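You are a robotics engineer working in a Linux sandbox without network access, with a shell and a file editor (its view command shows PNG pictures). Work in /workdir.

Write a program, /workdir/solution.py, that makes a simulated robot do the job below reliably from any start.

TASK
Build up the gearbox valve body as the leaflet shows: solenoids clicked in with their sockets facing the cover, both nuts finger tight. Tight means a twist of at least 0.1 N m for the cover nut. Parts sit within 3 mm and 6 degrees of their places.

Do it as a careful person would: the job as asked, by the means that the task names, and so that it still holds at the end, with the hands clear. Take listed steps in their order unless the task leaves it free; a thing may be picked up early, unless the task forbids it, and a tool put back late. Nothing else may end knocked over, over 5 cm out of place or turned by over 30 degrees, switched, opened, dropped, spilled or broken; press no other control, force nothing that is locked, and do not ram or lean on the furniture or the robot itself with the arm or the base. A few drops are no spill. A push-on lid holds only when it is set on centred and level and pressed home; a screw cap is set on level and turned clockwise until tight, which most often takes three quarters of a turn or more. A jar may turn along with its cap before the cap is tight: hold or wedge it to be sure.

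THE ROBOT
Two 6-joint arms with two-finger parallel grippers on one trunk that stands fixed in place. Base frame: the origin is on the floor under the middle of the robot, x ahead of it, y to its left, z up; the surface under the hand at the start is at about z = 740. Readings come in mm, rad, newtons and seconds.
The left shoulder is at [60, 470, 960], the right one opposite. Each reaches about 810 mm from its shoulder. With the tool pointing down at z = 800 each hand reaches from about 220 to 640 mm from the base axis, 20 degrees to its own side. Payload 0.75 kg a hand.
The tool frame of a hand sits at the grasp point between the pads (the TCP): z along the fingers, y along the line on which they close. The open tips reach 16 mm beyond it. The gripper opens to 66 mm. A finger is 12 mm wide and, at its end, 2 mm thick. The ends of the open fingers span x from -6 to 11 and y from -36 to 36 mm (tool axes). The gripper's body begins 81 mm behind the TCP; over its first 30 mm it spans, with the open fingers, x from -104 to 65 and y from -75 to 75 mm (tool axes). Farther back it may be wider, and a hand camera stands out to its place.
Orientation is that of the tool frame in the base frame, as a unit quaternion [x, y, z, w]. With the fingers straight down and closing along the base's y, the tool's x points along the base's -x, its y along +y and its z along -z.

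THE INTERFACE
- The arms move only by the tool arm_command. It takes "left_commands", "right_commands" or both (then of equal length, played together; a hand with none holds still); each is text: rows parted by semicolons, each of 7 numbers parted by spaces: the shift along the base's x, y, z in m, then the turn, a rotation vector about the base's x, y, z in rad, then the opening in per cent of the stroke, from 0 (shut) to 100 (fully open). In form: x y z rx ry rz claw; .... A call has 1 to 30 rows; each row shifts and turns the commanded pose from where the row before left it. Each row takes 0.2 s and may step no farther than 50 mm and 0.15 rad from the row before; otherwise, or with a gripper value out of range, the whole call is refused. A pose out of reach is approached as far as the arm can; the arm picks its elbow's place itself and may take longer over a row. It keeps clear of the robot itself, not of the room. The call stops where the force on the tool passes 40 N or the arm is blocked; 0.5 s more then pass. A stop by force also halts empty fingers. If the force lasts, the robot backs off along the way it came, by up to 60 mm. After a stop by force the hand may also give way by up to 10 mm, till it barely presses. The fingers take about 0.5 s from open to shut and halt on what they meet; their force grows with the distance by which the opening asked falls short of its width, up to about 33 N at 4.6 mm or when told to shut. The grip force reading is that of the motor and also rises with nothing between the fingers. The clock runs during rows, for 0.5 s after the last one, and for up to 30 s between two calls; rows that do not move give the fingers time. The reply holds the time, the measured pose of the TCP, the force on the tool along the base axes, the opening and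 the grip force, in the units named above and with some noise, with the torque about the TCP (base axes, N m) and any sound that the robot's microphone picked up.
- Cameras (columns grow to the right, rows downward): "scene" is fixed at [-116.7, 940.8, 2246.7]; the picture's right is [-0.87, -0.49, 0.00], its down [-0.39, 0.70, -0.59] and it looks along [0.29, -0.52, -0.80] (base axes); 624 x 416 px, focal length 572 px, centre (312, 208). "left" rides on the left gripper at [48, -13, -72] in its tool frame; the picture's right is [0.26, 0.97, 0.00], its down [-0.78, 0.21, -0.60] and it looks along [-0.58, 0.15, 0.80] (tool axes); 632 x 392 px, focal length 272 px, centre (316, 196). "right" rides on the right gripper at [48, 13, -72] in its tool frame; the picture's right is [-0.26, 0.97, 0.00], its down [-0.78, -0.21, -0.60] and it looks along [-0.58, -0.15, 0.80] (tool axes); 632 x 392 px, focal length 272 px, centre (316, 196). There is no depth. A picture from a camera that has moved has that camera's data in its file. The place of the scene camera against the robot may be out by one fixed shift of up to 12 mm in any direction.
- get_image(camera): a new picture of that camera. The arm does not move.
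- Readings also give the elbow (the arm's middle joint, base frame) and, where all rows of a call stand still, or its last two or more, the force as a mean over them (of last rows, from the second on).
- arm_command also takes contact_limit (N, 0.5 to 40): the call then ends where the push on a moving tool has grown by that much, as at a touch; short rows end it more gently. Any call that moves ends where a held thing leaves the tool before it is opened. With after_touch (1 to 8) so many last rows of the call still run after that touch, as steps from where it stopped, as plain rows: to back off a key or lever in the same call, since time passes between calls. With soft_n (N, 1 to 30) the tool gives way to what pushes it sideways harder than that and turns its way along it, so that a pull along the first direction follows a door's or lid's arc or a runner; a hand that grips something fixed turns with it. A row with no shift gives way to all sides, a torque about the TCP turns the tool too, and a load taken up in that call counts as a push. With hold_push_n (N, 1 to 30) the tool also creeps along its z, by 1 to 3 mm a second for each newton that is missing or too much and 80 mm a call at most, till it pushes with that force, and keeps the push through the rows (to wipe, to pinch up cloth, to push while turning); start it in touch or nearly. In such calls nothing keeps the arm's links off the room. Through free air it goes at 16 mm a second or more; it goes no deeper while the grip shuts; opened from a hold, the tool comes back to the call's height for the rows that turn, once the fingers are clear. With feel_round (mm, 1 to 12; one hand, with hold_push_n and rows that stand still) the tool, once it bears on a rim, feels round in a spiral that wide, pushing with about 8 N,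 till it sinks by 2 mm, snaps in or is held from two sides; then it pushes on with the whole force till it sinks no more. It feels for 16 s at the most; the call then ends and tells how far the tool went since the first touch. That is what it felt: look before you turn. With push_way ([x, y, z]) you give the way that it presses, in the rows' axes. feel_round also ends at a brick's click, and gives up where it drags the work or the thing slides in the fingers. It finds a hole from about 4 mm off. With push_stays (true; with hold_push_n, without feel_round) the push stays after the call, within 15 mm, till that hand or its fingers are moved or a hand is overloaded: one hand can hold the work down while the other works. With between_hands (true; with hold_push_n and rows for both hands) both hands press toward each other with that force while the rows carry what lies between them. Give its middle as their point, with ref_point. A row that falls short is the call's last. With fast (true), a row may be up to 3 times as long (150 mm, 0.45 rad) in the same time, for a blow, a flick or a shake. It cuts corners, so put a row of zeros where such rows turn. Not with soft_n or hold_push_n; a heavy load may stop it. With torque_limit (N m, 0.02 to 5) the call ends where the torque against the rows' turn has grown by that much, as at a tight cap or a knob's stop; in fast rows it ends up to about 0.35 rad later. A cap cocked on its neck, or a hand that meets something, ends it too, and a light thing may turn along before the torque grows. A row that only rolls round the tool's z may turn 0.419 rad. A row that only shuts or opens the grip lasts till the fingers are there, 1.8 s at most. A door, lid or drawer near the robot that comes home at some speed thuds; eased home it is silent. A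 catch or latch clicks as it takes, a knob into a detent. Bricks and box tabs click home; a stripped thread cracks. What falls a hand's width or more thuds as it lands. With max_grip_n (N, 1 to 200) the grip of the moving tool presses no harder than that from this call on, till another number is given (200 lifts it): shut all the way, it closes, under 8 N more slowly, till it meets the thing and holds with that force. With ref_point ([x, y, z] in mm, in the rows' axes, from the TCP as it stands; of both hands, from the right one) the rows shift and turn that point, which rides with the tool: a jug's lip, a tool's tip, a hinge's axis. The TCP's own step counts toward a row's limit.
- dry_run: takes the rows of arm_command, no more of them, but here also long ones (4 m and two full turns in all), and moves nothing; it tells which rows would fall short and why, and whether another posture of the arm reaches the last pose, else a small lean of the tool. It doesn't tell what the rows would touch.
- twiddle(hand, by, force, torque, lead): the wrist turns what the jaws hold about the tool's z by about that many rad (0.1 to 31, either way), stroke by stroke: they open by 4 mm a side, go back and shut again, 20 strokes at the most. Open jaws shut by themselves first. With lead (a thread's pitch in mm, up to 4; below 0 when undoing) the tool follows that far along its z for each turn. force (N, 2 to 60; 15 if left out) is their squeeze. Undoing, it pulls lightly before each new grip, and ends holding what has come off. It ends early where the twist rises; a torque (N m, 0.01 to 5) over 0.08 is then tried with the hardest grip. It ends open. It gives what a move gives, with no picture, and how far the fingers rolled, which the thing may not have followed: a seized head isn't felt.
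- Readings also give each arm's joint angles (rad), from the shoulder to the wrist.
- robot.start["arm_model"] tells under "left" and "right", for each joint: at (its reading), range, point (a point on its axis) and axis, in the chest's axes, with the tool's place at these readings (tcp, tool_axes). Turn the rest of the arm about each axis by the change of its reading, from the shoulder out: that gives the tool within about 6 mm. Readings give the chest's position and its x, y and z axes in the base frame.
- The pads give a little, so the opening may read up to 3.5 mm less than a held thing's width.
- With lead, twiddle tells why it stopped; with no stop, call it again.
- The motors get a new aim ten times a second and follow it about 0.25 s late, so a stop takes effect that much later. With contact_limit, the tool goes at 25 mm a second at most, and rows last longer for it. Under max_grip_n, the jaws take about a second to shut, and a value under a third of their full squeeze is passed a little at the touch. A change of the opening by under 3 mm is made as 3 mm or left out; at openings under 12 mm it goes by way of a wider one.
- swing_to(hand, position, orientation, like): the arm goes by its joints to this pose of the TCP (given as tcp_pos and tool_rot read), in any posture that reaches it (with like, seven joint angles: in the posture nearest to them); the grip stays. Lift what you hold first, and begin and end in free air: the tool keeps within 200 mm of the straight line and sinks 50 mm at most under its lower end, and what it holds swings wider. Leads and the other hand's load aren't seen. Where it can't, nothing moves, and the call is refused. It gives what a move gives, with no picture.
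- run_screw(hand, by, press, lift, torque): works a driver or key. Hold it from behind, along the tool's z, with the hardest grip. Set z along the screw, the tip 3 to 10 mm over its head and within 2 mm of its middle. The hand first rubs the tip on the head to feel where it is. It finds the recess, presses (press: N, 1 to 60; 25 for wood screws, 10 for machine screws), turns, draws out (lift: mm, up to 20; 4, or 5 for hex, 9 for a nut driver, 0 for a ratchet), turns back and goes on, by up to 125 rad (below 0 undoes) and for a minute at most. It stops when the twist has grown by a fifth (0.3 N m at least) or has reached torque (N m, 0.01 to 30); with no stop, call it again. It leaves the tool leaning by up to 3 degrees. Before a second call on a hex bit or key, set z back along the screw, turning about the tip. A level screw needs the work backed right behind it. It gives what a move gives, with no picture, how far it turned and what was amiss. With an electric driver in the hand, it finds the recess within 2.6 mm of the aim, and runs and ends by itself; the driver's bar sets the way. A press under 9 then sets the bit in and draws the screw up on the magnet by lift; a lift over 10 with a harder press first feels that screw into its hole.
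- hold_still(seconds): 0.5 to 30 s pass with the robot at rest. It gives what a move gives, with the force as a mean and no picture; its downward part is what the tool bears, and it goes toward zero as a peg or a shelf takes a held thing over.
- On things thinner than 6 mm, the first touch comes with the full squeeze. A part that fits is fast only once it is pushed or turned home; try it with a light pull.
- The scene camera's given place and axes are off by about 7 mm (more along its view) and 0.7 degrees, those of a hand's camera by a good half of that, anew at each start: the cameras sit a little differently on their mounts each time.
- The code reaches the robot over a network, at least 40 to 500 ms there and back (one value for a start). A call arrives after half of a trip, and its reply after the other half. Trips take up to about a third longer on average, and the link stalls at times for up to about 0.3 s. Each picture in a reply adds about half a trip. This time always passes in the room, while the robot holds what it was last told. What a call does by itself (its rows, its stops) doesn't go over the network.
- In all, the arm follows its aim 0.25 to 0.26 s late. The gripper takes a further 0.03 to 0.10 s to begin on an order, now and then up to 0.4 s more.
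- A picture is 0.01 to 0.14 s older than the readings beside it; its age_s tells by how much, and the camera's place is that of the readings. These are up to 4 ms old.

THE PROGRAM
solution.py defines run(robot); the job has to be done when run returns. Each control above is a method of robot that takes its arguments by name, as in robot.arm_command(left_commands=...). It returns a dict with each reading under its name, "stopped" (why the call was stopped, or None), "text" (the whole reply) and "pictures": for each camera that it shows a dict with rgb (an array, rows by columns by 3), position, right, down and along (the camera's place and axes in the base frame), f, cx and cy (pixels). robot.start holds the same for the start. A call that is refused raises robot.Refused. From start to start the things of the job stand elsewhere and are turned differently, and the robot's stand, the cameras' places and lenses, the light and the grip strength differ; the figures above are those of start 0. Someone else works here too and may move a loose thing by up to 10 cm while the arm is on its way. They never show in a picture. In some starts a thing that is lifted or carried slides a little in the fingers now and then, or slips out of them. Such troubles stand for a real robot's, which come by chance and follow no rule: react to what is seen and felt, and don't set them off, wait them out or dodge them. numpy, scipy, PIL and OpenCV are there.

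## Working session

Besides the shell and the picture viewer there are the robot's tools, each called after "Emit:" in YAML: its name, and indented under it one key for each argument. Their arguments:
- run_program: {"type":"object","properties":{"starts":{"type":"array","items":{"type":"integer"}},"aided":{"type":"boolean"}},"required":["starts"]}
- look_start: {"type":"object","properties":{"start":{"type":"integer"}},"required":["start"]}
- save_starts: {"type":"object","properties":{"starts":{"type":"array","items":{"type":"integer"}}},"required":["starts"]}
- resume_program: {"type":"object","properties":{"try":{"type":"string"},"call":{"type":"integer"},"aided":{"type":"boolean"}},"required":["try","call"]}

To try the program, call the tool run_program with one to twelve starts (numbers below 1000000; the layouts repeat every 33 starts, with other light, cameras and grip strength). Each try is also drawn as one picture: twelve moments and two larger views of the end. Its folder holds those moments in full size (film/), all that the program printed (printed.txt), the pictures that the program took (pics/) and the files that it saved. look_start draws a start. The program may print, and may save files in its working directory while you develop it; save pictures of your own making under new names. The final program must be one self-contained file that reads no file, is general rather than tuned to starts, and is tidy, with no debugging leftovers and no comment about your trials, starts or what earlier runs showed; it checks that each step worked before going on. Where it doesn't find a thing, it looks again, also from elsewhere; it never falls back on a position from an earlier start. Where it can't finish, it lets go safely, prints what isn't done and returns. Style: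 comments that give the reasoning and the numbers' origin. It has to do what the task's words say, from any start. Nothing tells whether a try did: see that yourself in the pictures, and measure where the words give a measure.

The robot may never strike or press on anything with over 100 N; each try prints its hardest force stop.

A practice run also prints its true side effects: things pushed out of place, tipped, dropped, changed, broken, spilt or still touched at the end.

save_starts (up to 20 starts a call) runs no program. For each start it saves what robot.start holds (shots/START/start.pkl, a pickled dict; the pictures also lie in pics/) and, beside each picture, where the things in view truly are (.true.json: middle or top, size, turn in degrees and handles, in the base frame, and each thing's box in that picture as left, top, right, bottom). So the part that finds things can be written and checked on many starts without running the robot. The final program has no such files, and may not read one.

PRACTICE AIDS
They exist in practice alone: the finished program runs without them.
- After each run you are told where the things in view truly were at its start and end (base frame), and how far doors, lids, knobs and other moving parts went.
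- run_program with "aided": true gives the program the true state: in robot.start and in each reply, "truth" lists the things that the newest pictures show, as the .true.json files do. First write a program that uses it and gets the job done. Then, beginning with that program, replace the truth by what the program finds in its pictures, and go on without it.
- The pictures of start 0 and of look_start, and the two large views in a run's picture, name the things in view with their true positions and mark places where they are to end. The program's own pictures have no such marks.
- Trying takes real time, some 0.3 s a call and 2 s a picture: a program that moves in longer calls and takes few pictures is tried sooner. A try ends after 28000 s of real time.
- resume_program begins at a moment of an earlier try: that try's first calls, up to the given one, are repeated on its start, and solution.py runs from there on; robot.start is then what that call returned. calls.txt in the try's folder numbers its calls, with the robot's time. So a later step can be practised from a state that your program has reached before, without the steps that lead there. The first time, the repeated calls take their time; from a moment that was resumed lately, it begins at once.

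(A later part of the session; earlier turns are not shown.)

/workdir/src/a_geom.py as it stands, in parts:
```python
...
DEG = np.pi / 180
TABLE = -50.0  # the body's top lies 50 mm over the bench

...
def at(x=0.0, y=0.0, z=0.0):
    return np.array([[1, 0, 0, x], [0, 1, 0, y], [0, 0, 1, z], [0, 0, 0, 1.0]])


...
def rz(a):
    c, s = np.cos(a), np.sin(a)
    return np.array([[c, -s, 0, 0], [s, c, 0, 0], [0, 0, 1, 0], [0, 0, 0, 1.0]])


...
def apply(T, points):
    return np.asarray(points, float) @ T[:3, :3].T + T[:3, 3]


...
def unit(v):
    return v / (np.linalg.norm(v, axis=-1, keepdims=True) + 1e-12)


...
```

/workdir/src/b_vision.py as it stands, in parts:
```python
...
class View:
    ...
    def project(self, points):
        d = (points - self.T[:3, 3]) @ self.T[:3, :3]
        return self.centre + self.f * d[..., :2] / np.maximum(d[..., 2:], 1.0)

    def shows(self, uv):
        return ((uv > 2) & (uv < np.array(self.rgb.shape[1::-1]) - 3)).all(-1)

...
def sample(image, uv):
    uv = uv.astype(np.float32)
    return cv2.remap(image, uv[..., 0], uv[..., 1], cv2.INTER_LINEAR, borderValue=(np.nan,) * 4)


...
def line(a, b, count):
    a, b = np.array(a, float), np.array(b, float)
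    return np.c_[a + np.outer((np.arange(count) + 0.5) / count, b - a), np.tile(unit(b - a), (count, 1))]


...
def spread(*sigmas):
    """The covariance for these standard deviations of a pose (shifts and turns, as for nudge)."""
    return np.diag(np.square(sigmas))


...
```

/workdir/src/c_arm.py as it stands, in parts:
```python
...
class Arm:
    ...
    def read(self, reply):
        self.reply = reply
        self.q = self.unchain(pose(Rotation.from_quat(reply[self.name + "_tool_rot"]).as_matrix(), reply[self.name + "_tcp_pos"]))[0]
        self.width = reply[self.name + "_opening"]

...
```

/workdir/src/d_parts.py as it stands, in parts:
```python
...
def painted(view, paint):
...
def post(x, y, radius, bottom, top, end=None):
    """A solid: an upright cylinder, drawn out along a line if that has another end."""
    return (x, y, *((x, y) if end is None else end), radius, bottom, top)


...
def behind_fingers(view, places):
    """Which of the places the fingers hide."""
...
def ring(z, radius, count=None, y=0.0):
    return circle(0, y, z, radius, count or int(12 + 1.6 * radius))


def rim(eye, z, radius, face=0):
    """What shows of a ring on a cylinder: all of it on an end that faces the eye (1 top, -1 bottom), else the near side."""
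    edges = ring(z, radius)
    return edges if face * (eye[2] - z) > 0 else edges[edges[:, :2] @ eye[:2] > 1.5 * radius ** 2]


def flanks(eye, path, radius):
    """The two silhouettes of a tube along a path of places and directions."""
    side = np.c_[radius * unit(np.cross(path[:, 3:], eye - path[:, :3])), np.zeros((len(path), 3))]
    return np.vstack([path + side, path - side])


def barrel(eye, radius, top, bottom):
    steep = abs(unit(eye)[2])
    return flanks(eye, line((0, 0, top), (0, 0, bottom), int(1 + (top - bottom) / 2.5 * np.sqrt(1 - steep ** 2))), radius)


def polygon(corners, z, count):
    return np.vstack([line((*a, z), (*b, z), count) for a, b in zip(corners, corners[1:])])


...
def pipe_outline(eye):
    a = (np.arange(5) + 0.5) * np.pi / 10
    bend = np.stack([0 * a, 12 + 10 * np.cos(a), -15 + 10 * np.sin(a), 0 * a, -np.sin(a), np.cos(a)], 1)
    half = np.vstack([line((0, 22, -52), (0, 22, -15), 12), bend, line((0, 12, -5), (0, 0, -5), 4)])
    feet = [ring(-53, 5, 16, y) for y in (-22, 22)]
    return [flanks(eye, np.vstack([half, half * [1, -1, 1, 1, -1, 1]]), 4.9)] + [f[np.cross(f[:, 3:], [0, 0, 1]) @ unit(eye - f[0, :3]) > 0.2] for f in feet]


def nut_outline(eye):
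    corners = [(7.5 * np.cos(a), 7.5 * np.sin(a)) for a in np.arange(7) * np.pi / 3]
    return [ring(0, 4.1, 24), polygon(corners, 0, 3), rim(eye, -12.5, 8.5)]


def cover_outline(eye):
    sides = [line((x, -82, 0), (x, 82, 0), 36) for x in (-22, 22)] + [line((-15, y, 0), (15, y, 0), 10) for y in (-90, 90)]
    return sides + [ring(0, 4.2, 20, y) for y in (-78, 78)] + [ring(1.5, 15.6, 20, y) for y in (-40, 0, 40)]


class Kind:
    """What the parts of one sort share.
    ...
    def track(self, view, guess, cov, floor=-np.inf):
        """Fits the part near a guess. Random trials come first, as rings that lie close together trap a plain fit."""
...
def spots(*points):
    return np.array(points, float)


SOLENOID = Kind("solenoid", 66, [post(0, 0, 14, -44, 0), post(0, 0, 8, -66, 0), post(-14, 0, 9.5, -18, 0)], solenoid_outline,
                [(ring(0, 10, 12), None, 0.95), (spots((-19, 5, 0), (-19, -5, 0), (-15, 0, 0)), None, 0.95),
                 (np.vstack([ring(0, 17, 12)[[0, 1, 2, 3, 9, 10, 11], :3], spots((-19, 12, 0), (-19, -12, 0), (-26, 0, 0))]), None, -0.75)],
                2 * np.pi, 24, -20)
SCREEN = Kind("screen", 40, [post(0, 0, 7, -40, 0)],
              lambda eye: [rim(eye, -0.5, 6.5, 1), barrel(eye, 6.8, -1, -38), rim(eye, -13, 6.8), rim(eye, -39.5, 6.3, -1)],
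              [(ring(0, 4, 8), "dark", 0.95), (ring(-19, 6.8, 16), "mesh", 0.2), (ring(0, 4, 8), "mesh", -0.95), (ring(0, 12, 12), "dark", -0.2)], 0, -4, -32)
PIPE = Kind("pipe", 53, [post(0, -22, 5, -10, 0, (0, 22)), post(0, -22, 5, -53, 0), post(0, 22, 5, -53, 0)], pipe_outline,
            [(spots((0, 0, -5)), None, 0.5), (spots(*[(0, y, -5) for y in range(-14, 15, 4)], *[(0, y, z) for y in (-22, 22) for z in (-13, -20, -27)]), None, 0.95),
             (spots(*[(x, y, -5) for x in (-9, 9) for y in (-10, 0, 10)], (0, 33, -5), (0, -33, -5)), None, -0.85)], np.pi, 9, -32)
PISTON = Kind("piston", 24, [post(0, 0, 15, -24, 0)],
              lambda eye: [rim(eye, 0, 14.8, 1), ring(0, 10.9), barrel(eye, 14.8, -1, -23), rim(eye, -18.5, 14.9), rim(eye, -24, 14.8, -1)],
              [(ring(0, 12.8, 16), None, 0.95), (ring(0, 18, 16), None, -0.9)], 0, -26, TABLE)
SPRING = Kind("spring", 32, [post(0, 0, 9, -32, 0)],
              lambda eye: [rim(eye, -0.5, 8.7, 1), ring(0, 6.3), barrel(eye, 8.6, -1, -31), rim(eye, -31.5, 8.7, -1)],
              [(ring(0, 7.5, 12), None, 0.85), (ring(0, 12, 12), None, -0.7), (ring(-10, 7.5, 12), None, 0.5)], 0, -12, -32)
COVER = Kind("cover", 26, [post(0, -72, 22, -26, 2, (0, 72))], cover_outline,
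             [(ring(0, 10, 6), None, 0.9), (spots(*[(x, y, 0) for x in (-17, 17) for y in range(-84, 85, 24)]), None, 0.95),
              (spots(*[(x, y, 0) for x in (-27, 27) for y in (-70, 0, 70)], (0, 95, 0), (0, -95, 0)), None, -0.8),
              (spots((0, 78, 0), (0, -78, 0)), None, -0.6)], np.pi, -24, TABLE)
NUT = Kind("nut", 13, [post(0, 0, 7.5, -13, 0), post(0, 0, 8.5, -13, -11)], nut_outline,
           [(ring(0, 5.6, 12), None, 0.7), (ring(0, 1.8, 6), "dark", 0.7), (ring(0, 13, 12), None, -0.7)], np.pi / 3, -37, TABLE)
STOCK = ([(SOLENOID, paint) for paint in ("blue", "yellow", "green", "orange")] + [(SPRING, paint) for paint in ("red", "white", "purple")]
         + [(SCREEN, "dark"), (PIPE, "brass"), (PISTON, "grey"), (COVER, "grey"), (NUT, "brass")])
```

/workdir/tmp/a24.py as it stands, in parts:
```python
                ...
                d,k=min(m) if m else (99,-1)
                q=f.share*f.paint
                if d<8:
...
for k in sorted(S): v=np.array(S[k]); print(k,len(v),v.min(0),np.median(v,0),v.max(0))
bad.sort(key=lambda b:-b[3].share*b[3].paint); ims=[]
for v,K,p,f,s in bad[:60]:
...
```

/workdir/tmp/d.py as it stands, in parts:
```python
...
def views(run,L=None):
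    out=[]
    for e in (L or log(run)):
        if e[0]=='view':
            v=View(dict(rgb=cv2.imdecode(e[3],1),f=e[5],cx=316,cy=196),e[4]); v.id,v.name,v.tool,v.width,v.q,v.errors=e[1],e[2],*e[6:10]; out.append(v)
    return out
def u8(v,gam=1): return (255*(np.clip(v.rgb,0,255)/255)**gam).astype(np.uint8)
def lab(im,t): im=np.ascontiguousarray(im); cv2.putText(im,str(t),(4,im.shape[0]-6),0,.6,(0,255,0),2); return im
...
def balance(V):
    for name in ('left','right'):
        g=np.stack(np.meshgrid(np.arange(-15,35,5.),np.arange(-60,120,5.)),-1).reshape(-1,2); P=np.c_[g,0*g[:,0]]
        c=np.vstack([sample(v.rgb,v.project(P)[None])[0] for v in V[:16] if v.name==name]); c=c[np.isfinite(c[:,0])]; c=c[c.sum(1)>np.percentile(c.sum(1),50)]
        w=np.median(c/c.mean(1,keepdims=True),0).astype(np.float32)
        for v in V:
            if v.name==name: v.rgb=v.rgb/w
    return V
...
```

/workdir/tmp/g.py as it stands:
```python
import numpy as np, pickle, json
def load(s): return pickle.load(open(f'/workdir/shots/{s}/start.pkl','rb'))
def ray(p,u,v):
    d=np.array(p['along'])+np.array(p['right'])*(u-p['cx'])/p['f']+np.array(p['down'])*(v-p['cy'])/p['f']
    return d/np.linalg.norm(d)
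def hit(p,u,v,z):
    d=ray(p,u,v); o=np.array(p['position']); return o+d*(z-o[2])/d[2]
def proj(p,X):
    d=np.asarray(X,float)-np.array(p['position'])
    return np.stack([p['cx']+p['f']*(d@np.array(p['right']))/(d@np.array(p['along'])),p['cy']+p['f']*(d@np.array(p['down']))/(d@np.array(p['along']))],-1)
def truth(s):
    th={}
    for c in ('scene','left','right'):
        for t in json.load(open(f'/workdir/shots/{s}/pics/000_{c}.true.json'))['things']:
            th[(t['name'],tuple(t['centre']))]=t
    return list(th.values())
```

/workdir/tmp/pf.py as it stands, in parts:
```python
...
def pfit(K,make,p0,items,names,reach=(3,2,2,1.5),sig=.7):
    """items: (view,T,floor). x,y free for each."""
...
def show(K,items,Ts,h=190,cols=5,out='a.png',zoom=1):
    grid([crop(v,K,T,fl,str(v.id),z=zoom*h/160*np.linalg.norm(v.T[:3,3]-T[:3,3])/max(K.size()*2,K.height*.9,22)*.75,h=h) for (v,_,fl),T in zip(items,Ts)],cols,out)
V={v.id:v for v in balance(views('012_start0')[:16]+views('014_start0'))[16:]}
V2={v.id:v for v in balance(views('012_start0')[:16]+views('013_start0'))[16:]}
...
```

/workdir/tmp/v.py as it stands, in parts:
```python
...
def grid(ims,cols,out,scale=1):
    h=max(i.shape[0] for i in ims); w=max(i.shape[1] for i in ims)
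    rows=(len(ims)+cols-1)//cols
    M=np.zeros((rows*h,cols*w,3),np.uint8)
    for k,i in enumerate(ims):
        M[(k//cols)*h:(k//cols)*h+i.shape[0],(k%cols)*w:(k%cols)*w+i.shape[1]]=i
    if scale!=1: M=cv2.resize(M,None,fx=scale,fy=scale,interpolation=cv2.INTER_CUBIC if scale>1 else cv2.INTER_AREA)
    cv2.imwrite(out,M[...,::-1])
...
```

View /workdir/tmp/a.png

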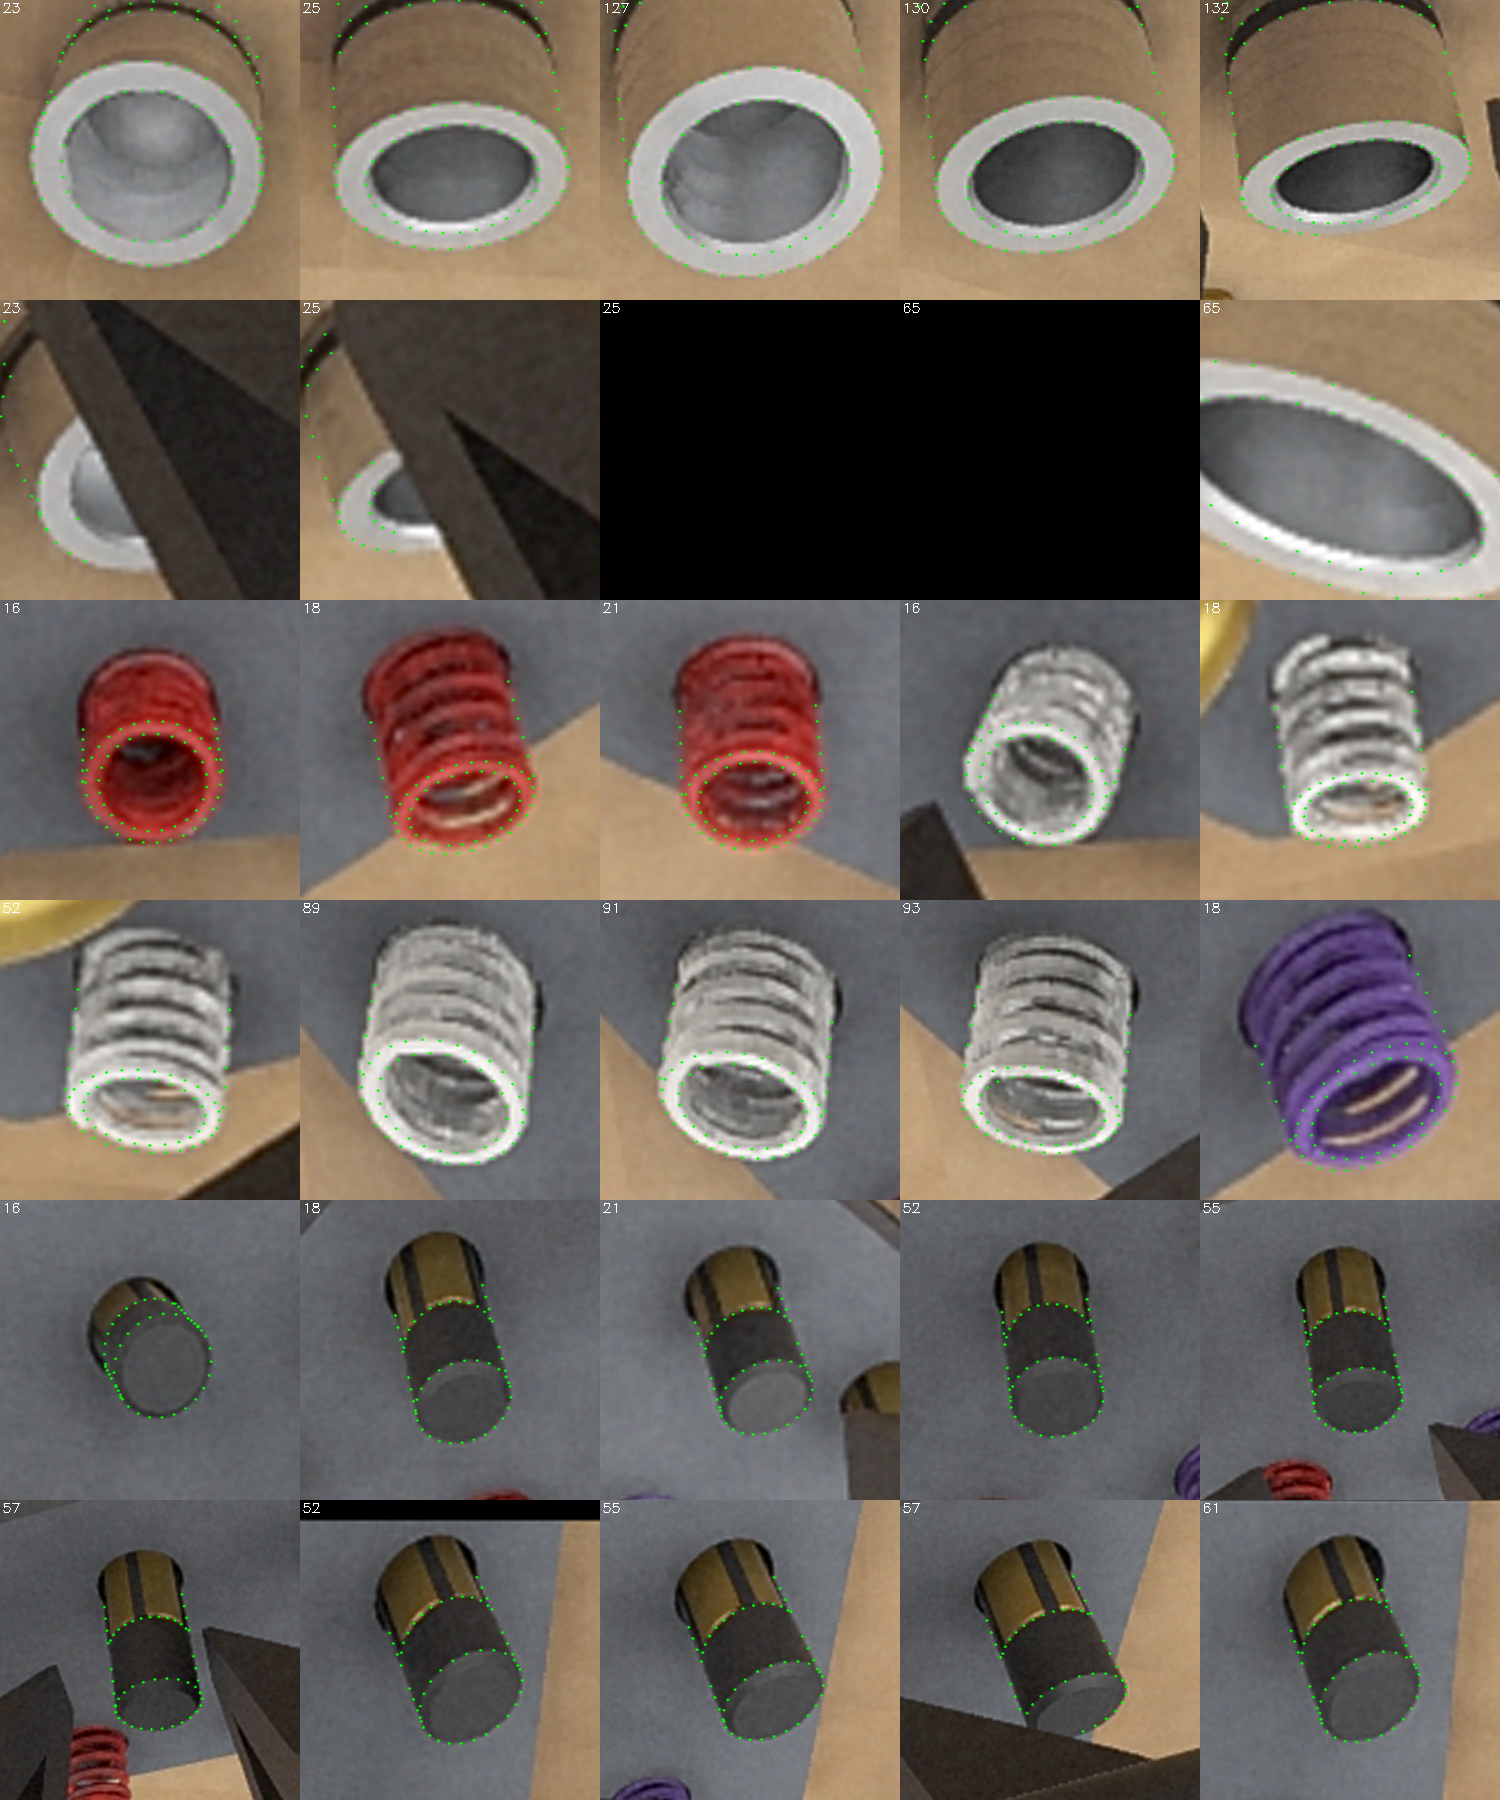

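```bash
cd /workdir/tmp && export OMP_NUM_THREADS=1 && python3 - <<'E'
s=open('../src/a_geom.py').read()
s=s.replace("TABLE = -50.0  # the body's top lies 50 mm over the bench","TABLE = -52.0  # the body's top lies 52 mm over the bench")
open('../src/a_geom.py','w').write(s)
s=open('../src/d_parts.py').read()
a=s.index('SOLENOID = Kind'); b=s.index('STOCK =')
s=s[:a]+'''SOLENOID = Kind("solenoid", 66, [post(0, 0, 14, -44, 0), post(0, 0, 8, -66, 0), post(-14, 0, 9.5, -18, 0)], solenoid_outline,
                [(ring(0, 10, 12), None, 0.95), (spots((-19, 5, 0), (-19, -5, 0), (-15, 0, 0)), None, 0.95),
                 (np.vstack([ring(0, 17, 12)[[0, 1, 2, 3, 9, 10, 11], :3], spots((-19, 12, 0), (-19, -12, 0), (-26, 0, 0))]), None, -0.75)],
                2 * np.pi, TABLE + 74, TABLE + 30)
SCREEN = Kind("screen", 40, [post(0, 0, 7, -40, 0)],
              lambda eye: [rim(eye, -0.4, 6.8, 1), barrel(eye, 6.85, -1, -38), rim(eye, -12.4, 6.85), rim(eye, -39.5, 6.3, -1)],
              [(ring(0, 4, 8), "dark", 0.95), (ring(-19, 5, 16), "mesh", 0.2), (ring(0, 4, 8), "mesh", -0.95), (ring(0, 12, 12), "dark", -0.2)],
              0, TABLE + 46, TABLE + 18)
PIPE = Kind("pipe", 53, [post(0, -22, 5, -10, 0, (0, 22)), post(0, -22, 5, -53, 0), post(0, 22, 5, -53, 0)], pipe_outline,
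            [(spots((0, 0, -5), (2, 0, -5), (-2, 0, -5), (0, 2, -5), (0, -2, -5)), None, 0.3),
             (spots(*[(x, y, -5) for x in (-2, 2) for y in range(-14, 15, 4)], *[(x, y, z) for x in (-2, 2) for y in (-22, 22) for z in (-13, -20, -27)]), None, 0.7),
             (spots(*[(x, y, -5) for x in (-9, 9) for y in (-10, 0, 10)], (0, 33, -5), (0, -33, -5)), None, -0.8)], np.pi, TABLE + 59, TABLE + 18)
PISTON = Kind("piston", 24, [post(0, 0, 15, -24, 0)],
              lambda eye: [rim(eye, 0, 15, 1), ring(0, 11.1), barrel(eye, 15, -1, -23), rim(eye, -17.2, 15), rim(eye, -20.3, 15)],
              [(ring(0, 13, 16), None, 0.95), (ring(0, 18, 16), None, -0.9)], 0, TABLE + 24, TABLE)
SPRING = Kind("spring", 32, [post(0, 0, 9, -32, 0)],
              lambda eye: [rim(eye, -0.3, 8.5, 1), ring(-0.3, 6.7), barrel(eye, 8.8, -1, -31), rim(eye, -31.5, 8.7, -1)],
              [(ring(0, 7.5, 12), None, 0.85), (ring(0, 12, 12), None, -0.7), (ring(-10, 7.5, 12), None, 0.5)], 0, TABLE + 38, TABLE + 18)
COVER = Kind("cover", 26, [post(0, -72, 22, -26, 2, (0, 72))], cover_outline,
             [(ring(0, 10, 6), None, 0.9), (spots(*[(x, y, 0) for x in (-17, 17) for y in range(-84, 85, 24)]), None, 0.95),
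              (spots(*[(x, y, 0) for x in (-27, 27) for y in (-70, 0, 70)], (0, 95, 0), (0, -95, 0)), None, -0.8),
              (spots((0, 78, 0), (0, -78, 0)), None, -0.6)], np.pi, TABLE + 28, TABLE)
NUT = Kind("nut", 13, [post(0, 0, 7.5, -13, 0), post(0, 0, 8.5, -13, -11)], nut_outline,
           [(ring(0, 5.6, 12), None, 0.7), (ring(0, 1.8, 6), "dark", 0.7), (ring(0, 13, 12), None, -0.7)], np.pi / 3, TABLE + 13, TABLE)
'''+s[b:]
open('../src/d_parts.py','w').write(s)
s=open('a24.py').read().replace('f.share*f.paint','f.quality').replace('f.paint','f.quality').replace('-b[3].share*b[3].paint','-b[3].quality')
open('a24.py','w').write(s)
E
cat > a30.py <<'E'
from pf import *
W=lambda x,y,z: at(x-492.5,y-80,z-792)
def mk(K,make,p0,names,objs,cols=5,zoom=1.2,out='a.png'):
    items=[]
    for v,T,fl in objs:
        f=K.track(v,T,spread(2,2,.01,.0003,.0003,.15 if K is NUT else .02),fl); items.append((v,f.T,fl))
    Ts=pfit(K,make,p0,items,names); show(K,items,Ts,zoom=zoom,cols=cols,out=out,h=180)
def near(z,r,eye,n=30,lim=.3):
    c=ring(z,r,n); return c[unit(c[:,:2])@unit(eye[:2])>lim]
N=W(528,-211,753)@rz(-.3)
mk(NUT,lambda eye,p:[ring(p[0],p[1],24),polygon([(p[2]*np.cos(a),p[2]*np.sin(a)) for a in np.arange(7)*np.pi/3],p[3],3),near(p[4],p[5],eye,30,-.2)],[0,4.1,7.5,0,-12.5,8.5],'z ri rh zh zf rf',[(v,N,-99) for v in (V[23],V[25],V2[127],V2[130],V2[132])],out='a.png')
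C=W(609,335,766)@rz(-14*DEG)
mk(COVER,lambda eye,p:[line((x,-82,p[0]),(x,82,p[0]),36) for x in (-p[1],p[1])]+[line((-15,y,p[0]),(15,y,p[0]),10) for y in (-p[2],p[2])]+[ring(p[0],p[3],20,y) for y in (-p[4],p[4])]+[ring(p[5],p[6],20,y) for y in (-40,0,40)],[0,22,90,4.2,78,1.5,15.6],'z w l rh yh zd rd',[(v,C,-99) for v in (V[28],V[30],V2[49],V2[36])],out='b.png',zoom=1.3)
P=W(361,-242,799)@rz(31*DEG)
def pm(eye,p):
    r,zc,yl,rb=p; a=(np.arange(5)+.5)*np.pi/10
    bend=np.stack([0*a,yl-rb+rb*np.cos(a),zc-rb+rb*np.sin(a),0*a,-np.sin(a),np.cos(a)],1)
    half=np.vstack([line((0,yl,-52),(0,yl,zc-rb),12),bend,line((0,yl-rb,zc),(0,0,zc),4)])
    return [flanks(eye,np.vstack([half,half*[1,-1,1,1,-1,1]]),r)]
mk(PIPE,pm,[4.9,-5,22,10],'r zc yl rb',[(v,P,-34) for v in (V[16],V[18],V2[52],V2[55],V2[91])],out='c.png')
cv2.imwrite('a.png',np.vstack([cv2.imread(f) for f in ('a.png','b.png','c.png')]))
E
python3 a30.py
```

```text
{'z': -0.2, 'ri': 4.19, 'rh': 7.56, 'zh': -0.24, 'zf': -13.18, 'rf': 8.43} share 0.96 med 0.07
23 [0.02 0.07 1.03]; 25 [0.17 0.14 0.98]; 127 [-11.2   43.59  -0.  ]; 130 [0.04 0.23 0.81]; 132 [0.07 0.39 0.7 ]; 
{'z': 1.11, 'w': 22.2, 'l': 90.24, 'rh': 3.91, 'yh': 78.04, 'zd': 2.36, 'rd': 15.23} share 1.0 med 0.08
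28 [-0.22  0.05  0.  ]; 30 [-0.98  0.24  0.01]; 49 [-0.68 -0.6  -0.01]; 36 [-0.43 -1.06  0.01]; 
{'r': 4.92, 'zc': -4.8, 'yl': 21.84, 'rb': 11.52} share 0.92 med 0.19
16 [-0.05  0.1  -0.13]; 18 [-0.05  0.05 -0.33]; 52 [-0.08  0.03 -0.49]; 55 [-0.27  0.09 -0.45]; 91 [ 0.55 -1.18 -0.14]; 
```

View /workdir/tmp/a.png

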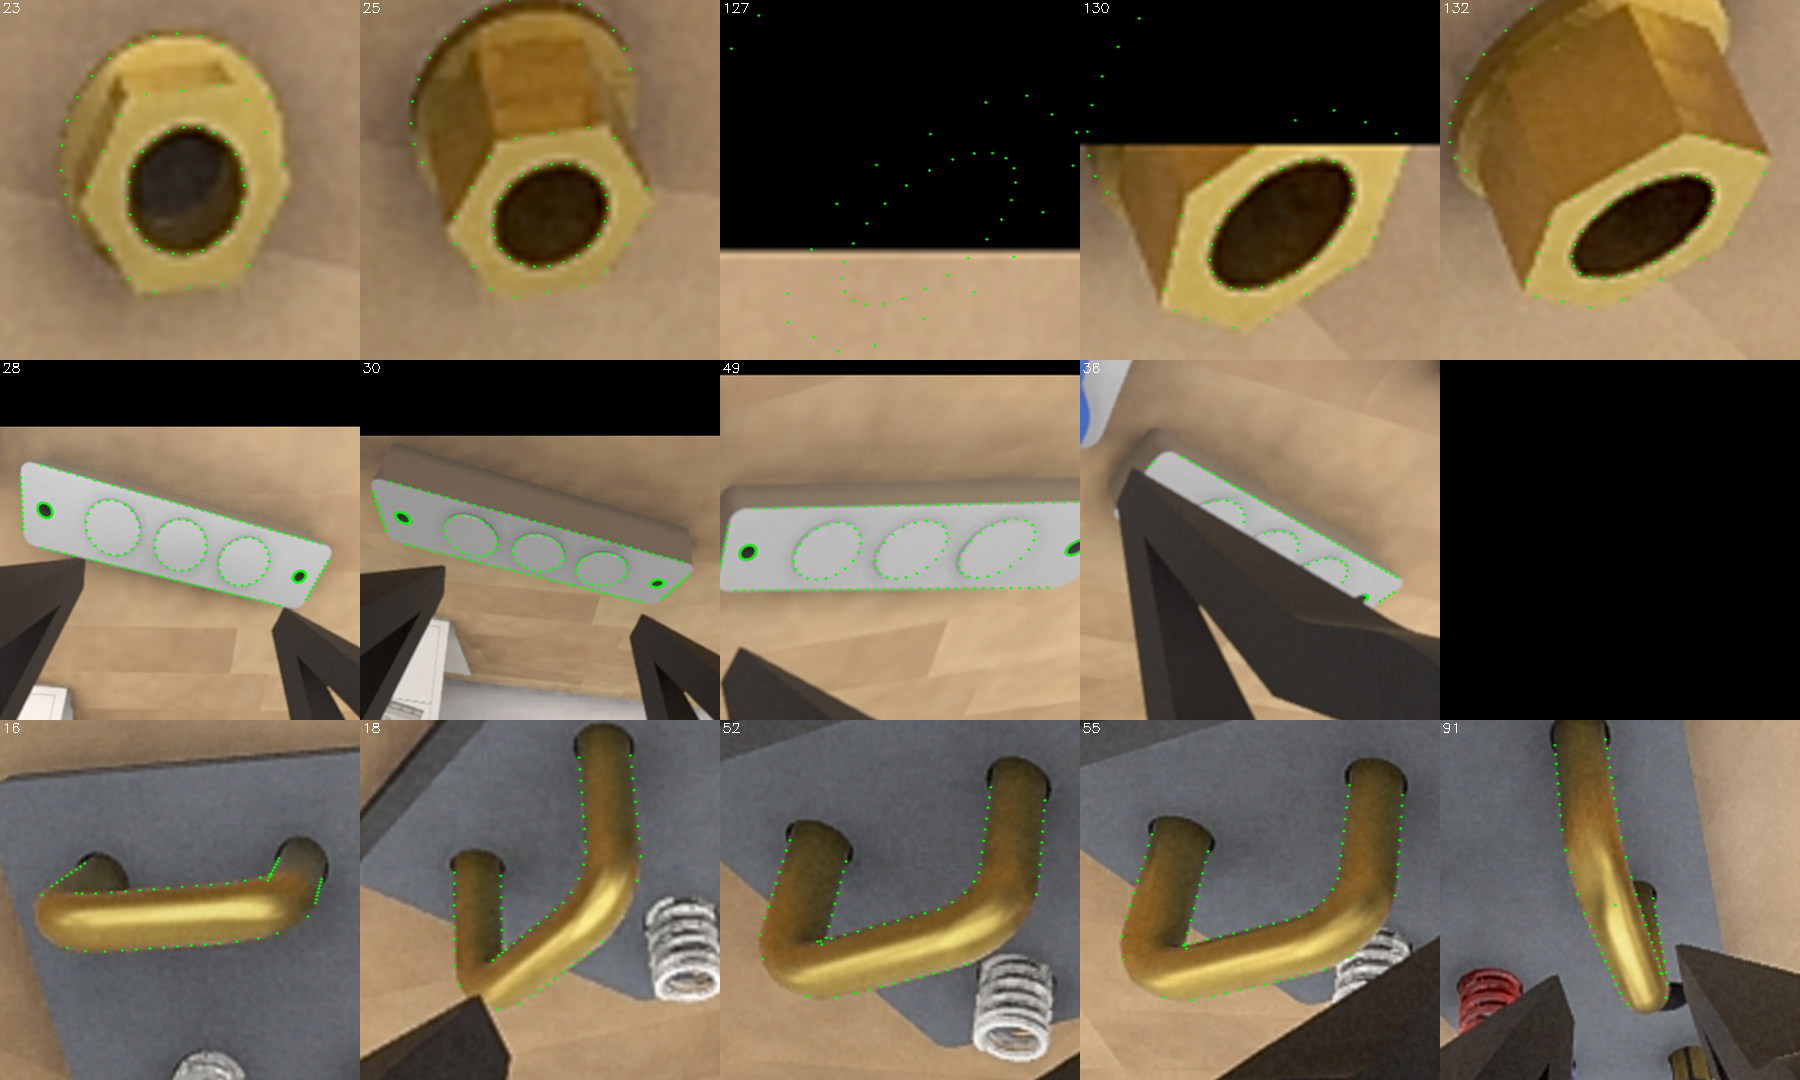

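```bash
cd /workdir/tmp && export OMP_NUM_THREADS=1 && python3 - <<'E'
s=open('../src/d_parts.py').read()
s=s.replace("12 + 10 * np.cos(a), -15 + 10 * np.sin(a)","10.5 + 11.5 * np.cos(a), -16.5 + 11.5 * np.sin(a)").replace("line((0, 22, -52), (0, 22, -15), 12), bend, line((0, 12, -5), (0, 0, -5), 4)","line((0, 22, -52), (0, 22, -16.5), 12), bend, line((0, 10.5, -5), (0, 0, -5), 4)")
s=s.replace("ring(0, 4.2, 20, y)","ring(0, 3.9, 20, y)").replace("ring(1.5, 15.6, 20, y)","ring(1.3, 15.2, 20, y)").replace('Kind("cover", 26, [post(0, -72, 22, -26, 2','Kind("cover", 28, [post(0, -72, 22, -28, 2').replace("ring(0, 4.1, 24)","ring(0, 4.2, 24)").replace("rim(eye, -12.5, 8.5)","rim(eye, -12.8, 8.45)")
open('../src/d_parts.py','w').write(s)
E
python3 a24.py
```

```text
1 [('piston', 0.0), ('spring', 0.0), ('spring', np.float64(0.6)), ('screen', 0.0), ('screen', 0.0), ('pipe', np.float64(0.46))]
2 [('spring', 0.0), ('piston', np.float64(0.51)), ('screen', 0.0), ('screen', 0.0)]
7 [('spring', np.float64(0.59)), ('screen', 0.0), ('screen', 0.0), ('pipe', np.float64(0.58))]
8 [('screen', 0.0), ('screen', 0.0)]
15 [('screen', 0.0), ('screen', 0.0), ('pipe', np.float64(0.58))]
20 [('screen', 0.0), ('screen', 0.0)]
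24 [('screen', 0.0), ('screen', 0.0)]
31 [('screen', 0.0), ('screen', 0.0)]
62.50603532791138
cover false 3 [ 0.44  0.35 71.    0.    0.    0.  ] [ 0.63  0.36 74.    0.    0.    0.  ] [ 0.64  0.5  75.    0.    0.    0.  ]
cover true 19 [  0.79   0.7  130.    -2.92  -1.9   -0.41] [  0.89   0.86 165.    -0.27  -0.76   0.32] [  1.     0.97 187.     1.48   0.78   0.54]
nut false 37 [ 0.35  0.35 13.    0.    0.    0.  ] [ 0.81  0.81 42.    0.    0.    0.  ] [ 1.  1. 54.  0.  0.  0.]
nut true 3 [ 0.64  0.64 27.    0.74  0.74  0.2 ] [ 0.93  0.93 50.    0.87  1.54  5.12] [ 1.    1.   50.    0.88  1.62  8.55]
pipe false 25 [ 0.42  0.35 18.    0.    0.    0.  ] [ 0.53  0.41 33.    0.    0.    0.  ] [ 0.69  0.58 47.    0.    0.    0.  ]
pipe true 10 [ 0.56  0.46 34.   -1.38 -1.2  -1.81] [ 0.81  0.76 46.5   1.21  0.72  0.46] [ 0.96  0.96 60.    4.45  4.84  5.41]
piston true 41 [ 0.56  0.32 44.   -3.3  -1.2   0.  ] [ 0.85  0.83 90.   -0.45  0.59  0.  ] [  0.96   0.94 102.     4.31   2.19   0.  ]
screen false 35 [ 0.35  0.35 10.    0.    0.    0.  ] [ 0.48  0.4  20.    0.    0.    0.  ] [ 0.63  0.57 32.    0.    0.    0.  ]
solenoid false 5 [ 0.44  0.39 39.    0.    0.    0.  ] [ 0.88  0.82 56.    0.    0.    0.  ] [ 1.  1. 75.  0.  0.  0.]
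solenoid true 95 [ 0.67  0.29 32.   -3.67 -4.92 -3.  ] [ 0.87  0.86 77.   -0.21 -1.05  0.19] [ 0.98  0.98 96.    4.07  0.34 85.  ]
spring false 32 [ 0.39  0.35 12.    0.    0.    0.  ] [ 0.48  0.39 25.    0.    0.    0.  ] [ 0.61  0.55 36.    0.    0.    0.  ]
spring true 35 [ 0.49  0.39 23.   -1.19 -1.73  0.  ] [ 0.7   0.67 40.    0.67  0.79  0.  ] [ 0.98  0.97 52.    3.8   2.17  0.  ]
```

View /workdir/tmp/a.png

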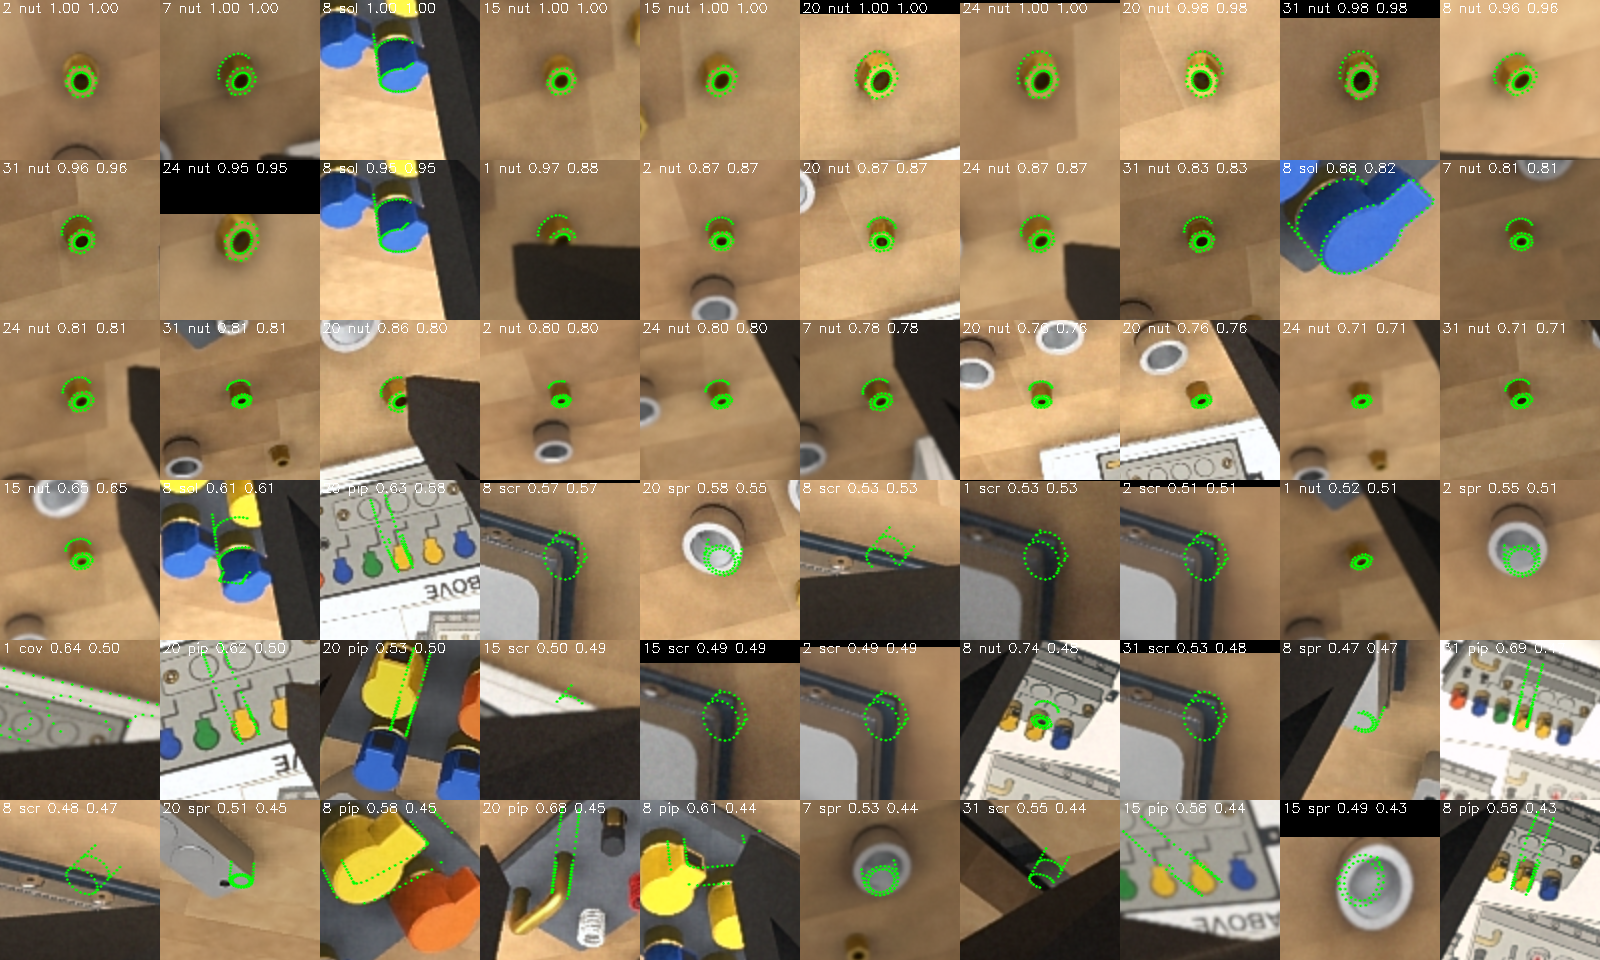

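```bash
cd /workdir/tmp && export OMP_NUM_THREADS=1 && cat > a31.py <<'E'
from d import *
from g import truth
ims=[]
for s in (1,2,7,8,15,20,24,31):
    V=balance(views('015_start%d'%s)); by=-20 if s in (7,20) else 80
    for t in truth(s):
        if 'screen' not in t['name']: continue
        T=at(t['centre'][0]-492.5,t['centre'][1]-by,SCREEN.stored)
        for v in V[21:]:
            if not v.shows(v.project(T[:3,3])) or behind_fingers(v,T[None,:3,3])[0]: continue
            f=SCREEN.track(v,T,spread(2,2,1,.005,.005,.01),SCREEN.floor)
            hsv=cv2.cvtColor(cv2.GaussianBlur(v.rgb,(0,0),.6),cv2.COLOR_RGB2HSV); wood=(abs(hsv[...,0]-32)<5)&(abs(hsv[...,1]-.42)<.08); hsv[...,2]/=np.median(hsv[...,2][wood])
            e=unit((v.T[:3,3]-T[:3,3])*[1,1,0])
            m=lambda P: np.nanmedian(sample(hsv,v.project(apply(f.T,P))[None])[0],0)
            print(s,v.id,'%.2f'%f.share,'top',m(ring(0,4,8)[:,:3]),'mesh',m([e*6.8+np.cross(e,[0,0,k])+[0,0,z] for k in(-4,-2,0,2,4) for z in (-16,-20,-24)]),'tray',m(ring(-28,14,12)[:,:3]),np.array([np.nan_to_num(sample(painted(v,o),v.project(apply(f.T,pt))[None])).mean() for pt,o,sh in SCREEN.marks]))
            c=v.project(T[:3,3]); z=5; im=cv2.warpAffine(u8(v,.8),np.array([[z,0,100-z*c[0]],[0,z,130-z*c[1]]]),(200,200),flags=cv2.INTER_CUBIC); ims.append(lab(im,'%d %d'%(s,v.id)))
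grid(ims,8,'a.png')
E
python3 a31.py
```

```text
1 49 0.88 top [225.56   0.05   0.39] mesh [40.27  0.64  0.31] tray [220.61   0.09   0.47] [1.   0.34 0.   0.25]
1 49 0.87 top [222.76   0.05   0.37] mesh [39.36  0.56  0.32] tray [215.72   0.08   0.51] [1.   0.44 0.   0.58]
2 49 0.96 top [239.21   0.03   0.36] mesh [39.24  0.57  0.31] tray [221.62   0.09   0.51] [1.   0.43 0.   0.44]
2 49 0.87 top [240.04   0.03   0.35] mesh [37.85  0.57  0.31] tray [225.64   0.09   0.49] [1.   0.47 0.   0.66]
7 49 0.88 top [240.6    0.04   0.34] mesh [37.89  0.5   0.31] tray [218.56   0.08   0.49] [1.   0.35 0.   1.  ]
7 49 0.91 top [235.48   0.04   0.33] mesh [38.1   0.53  0.31] tray [220.31   0.08   0.47] [1.   0.31 0.   1.  ]
8 51 0.87 top [231.65   0.02   0.36] mesh [39.44  0.51  0.28] tray [216.47   0.09   0.47] [1.   0.14 0.   0.25]
15 49 0.85 top [223.9    0.04   0.4 ] mesh [37.31  0.42  0.21] tray [218.12   0.1    0.49] [1.   0.12 0.   0.25]
15 49 0.87 top [229.84   0.04   0.39] mesh [39.17  0.54  0.3 ] tray [221.88   0.09   0.49] [1.   0.3  0.   0.58]
20 49 0.87 top [246.11   0.03   0.35] mesh [38.87  0.56  0.32] tray [220.53   0.07   0.53] [1.   0.38 0.   0.61]
20 51 0.68 top [247.98   0.03   0.39] mesh [36.32  0.41  0.39] tray [218.68   0.07   0.56] [1.   0.   0.   0.86]
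20 49 0.94 top [242.1    0.03   0.35] mesh [37.53  0.6   0.36] tray [218.89   0.07   0.52] [1.   0.45 0.   0.53]
20 51 0.88 top [206.75   0.03   0.37] mesh [38.28  0.43  0.32] tray [221.16   0.07   0.53] [1.   0.17 0.   0.51]
24 49 0.82 top [231.63   0.02   0.37] mesh [39.34  0.46  0.28] tray [220.36   0.08   0.46] [0.75 0.05 0.   0.67]
31 49 0.89 top [259.74   0.03   0.36] mesh [38.69  0.58  0.32] tray [222.2    0.07   0.51] [1.   0.46 0.   0.5 ]
31 49 0.91 top [275.57   0.02   0.35] mesh [37.97  0.57  0.34] tray [223.01   0.07   0.5 ] [1.   0.43 0.   0.58]
```

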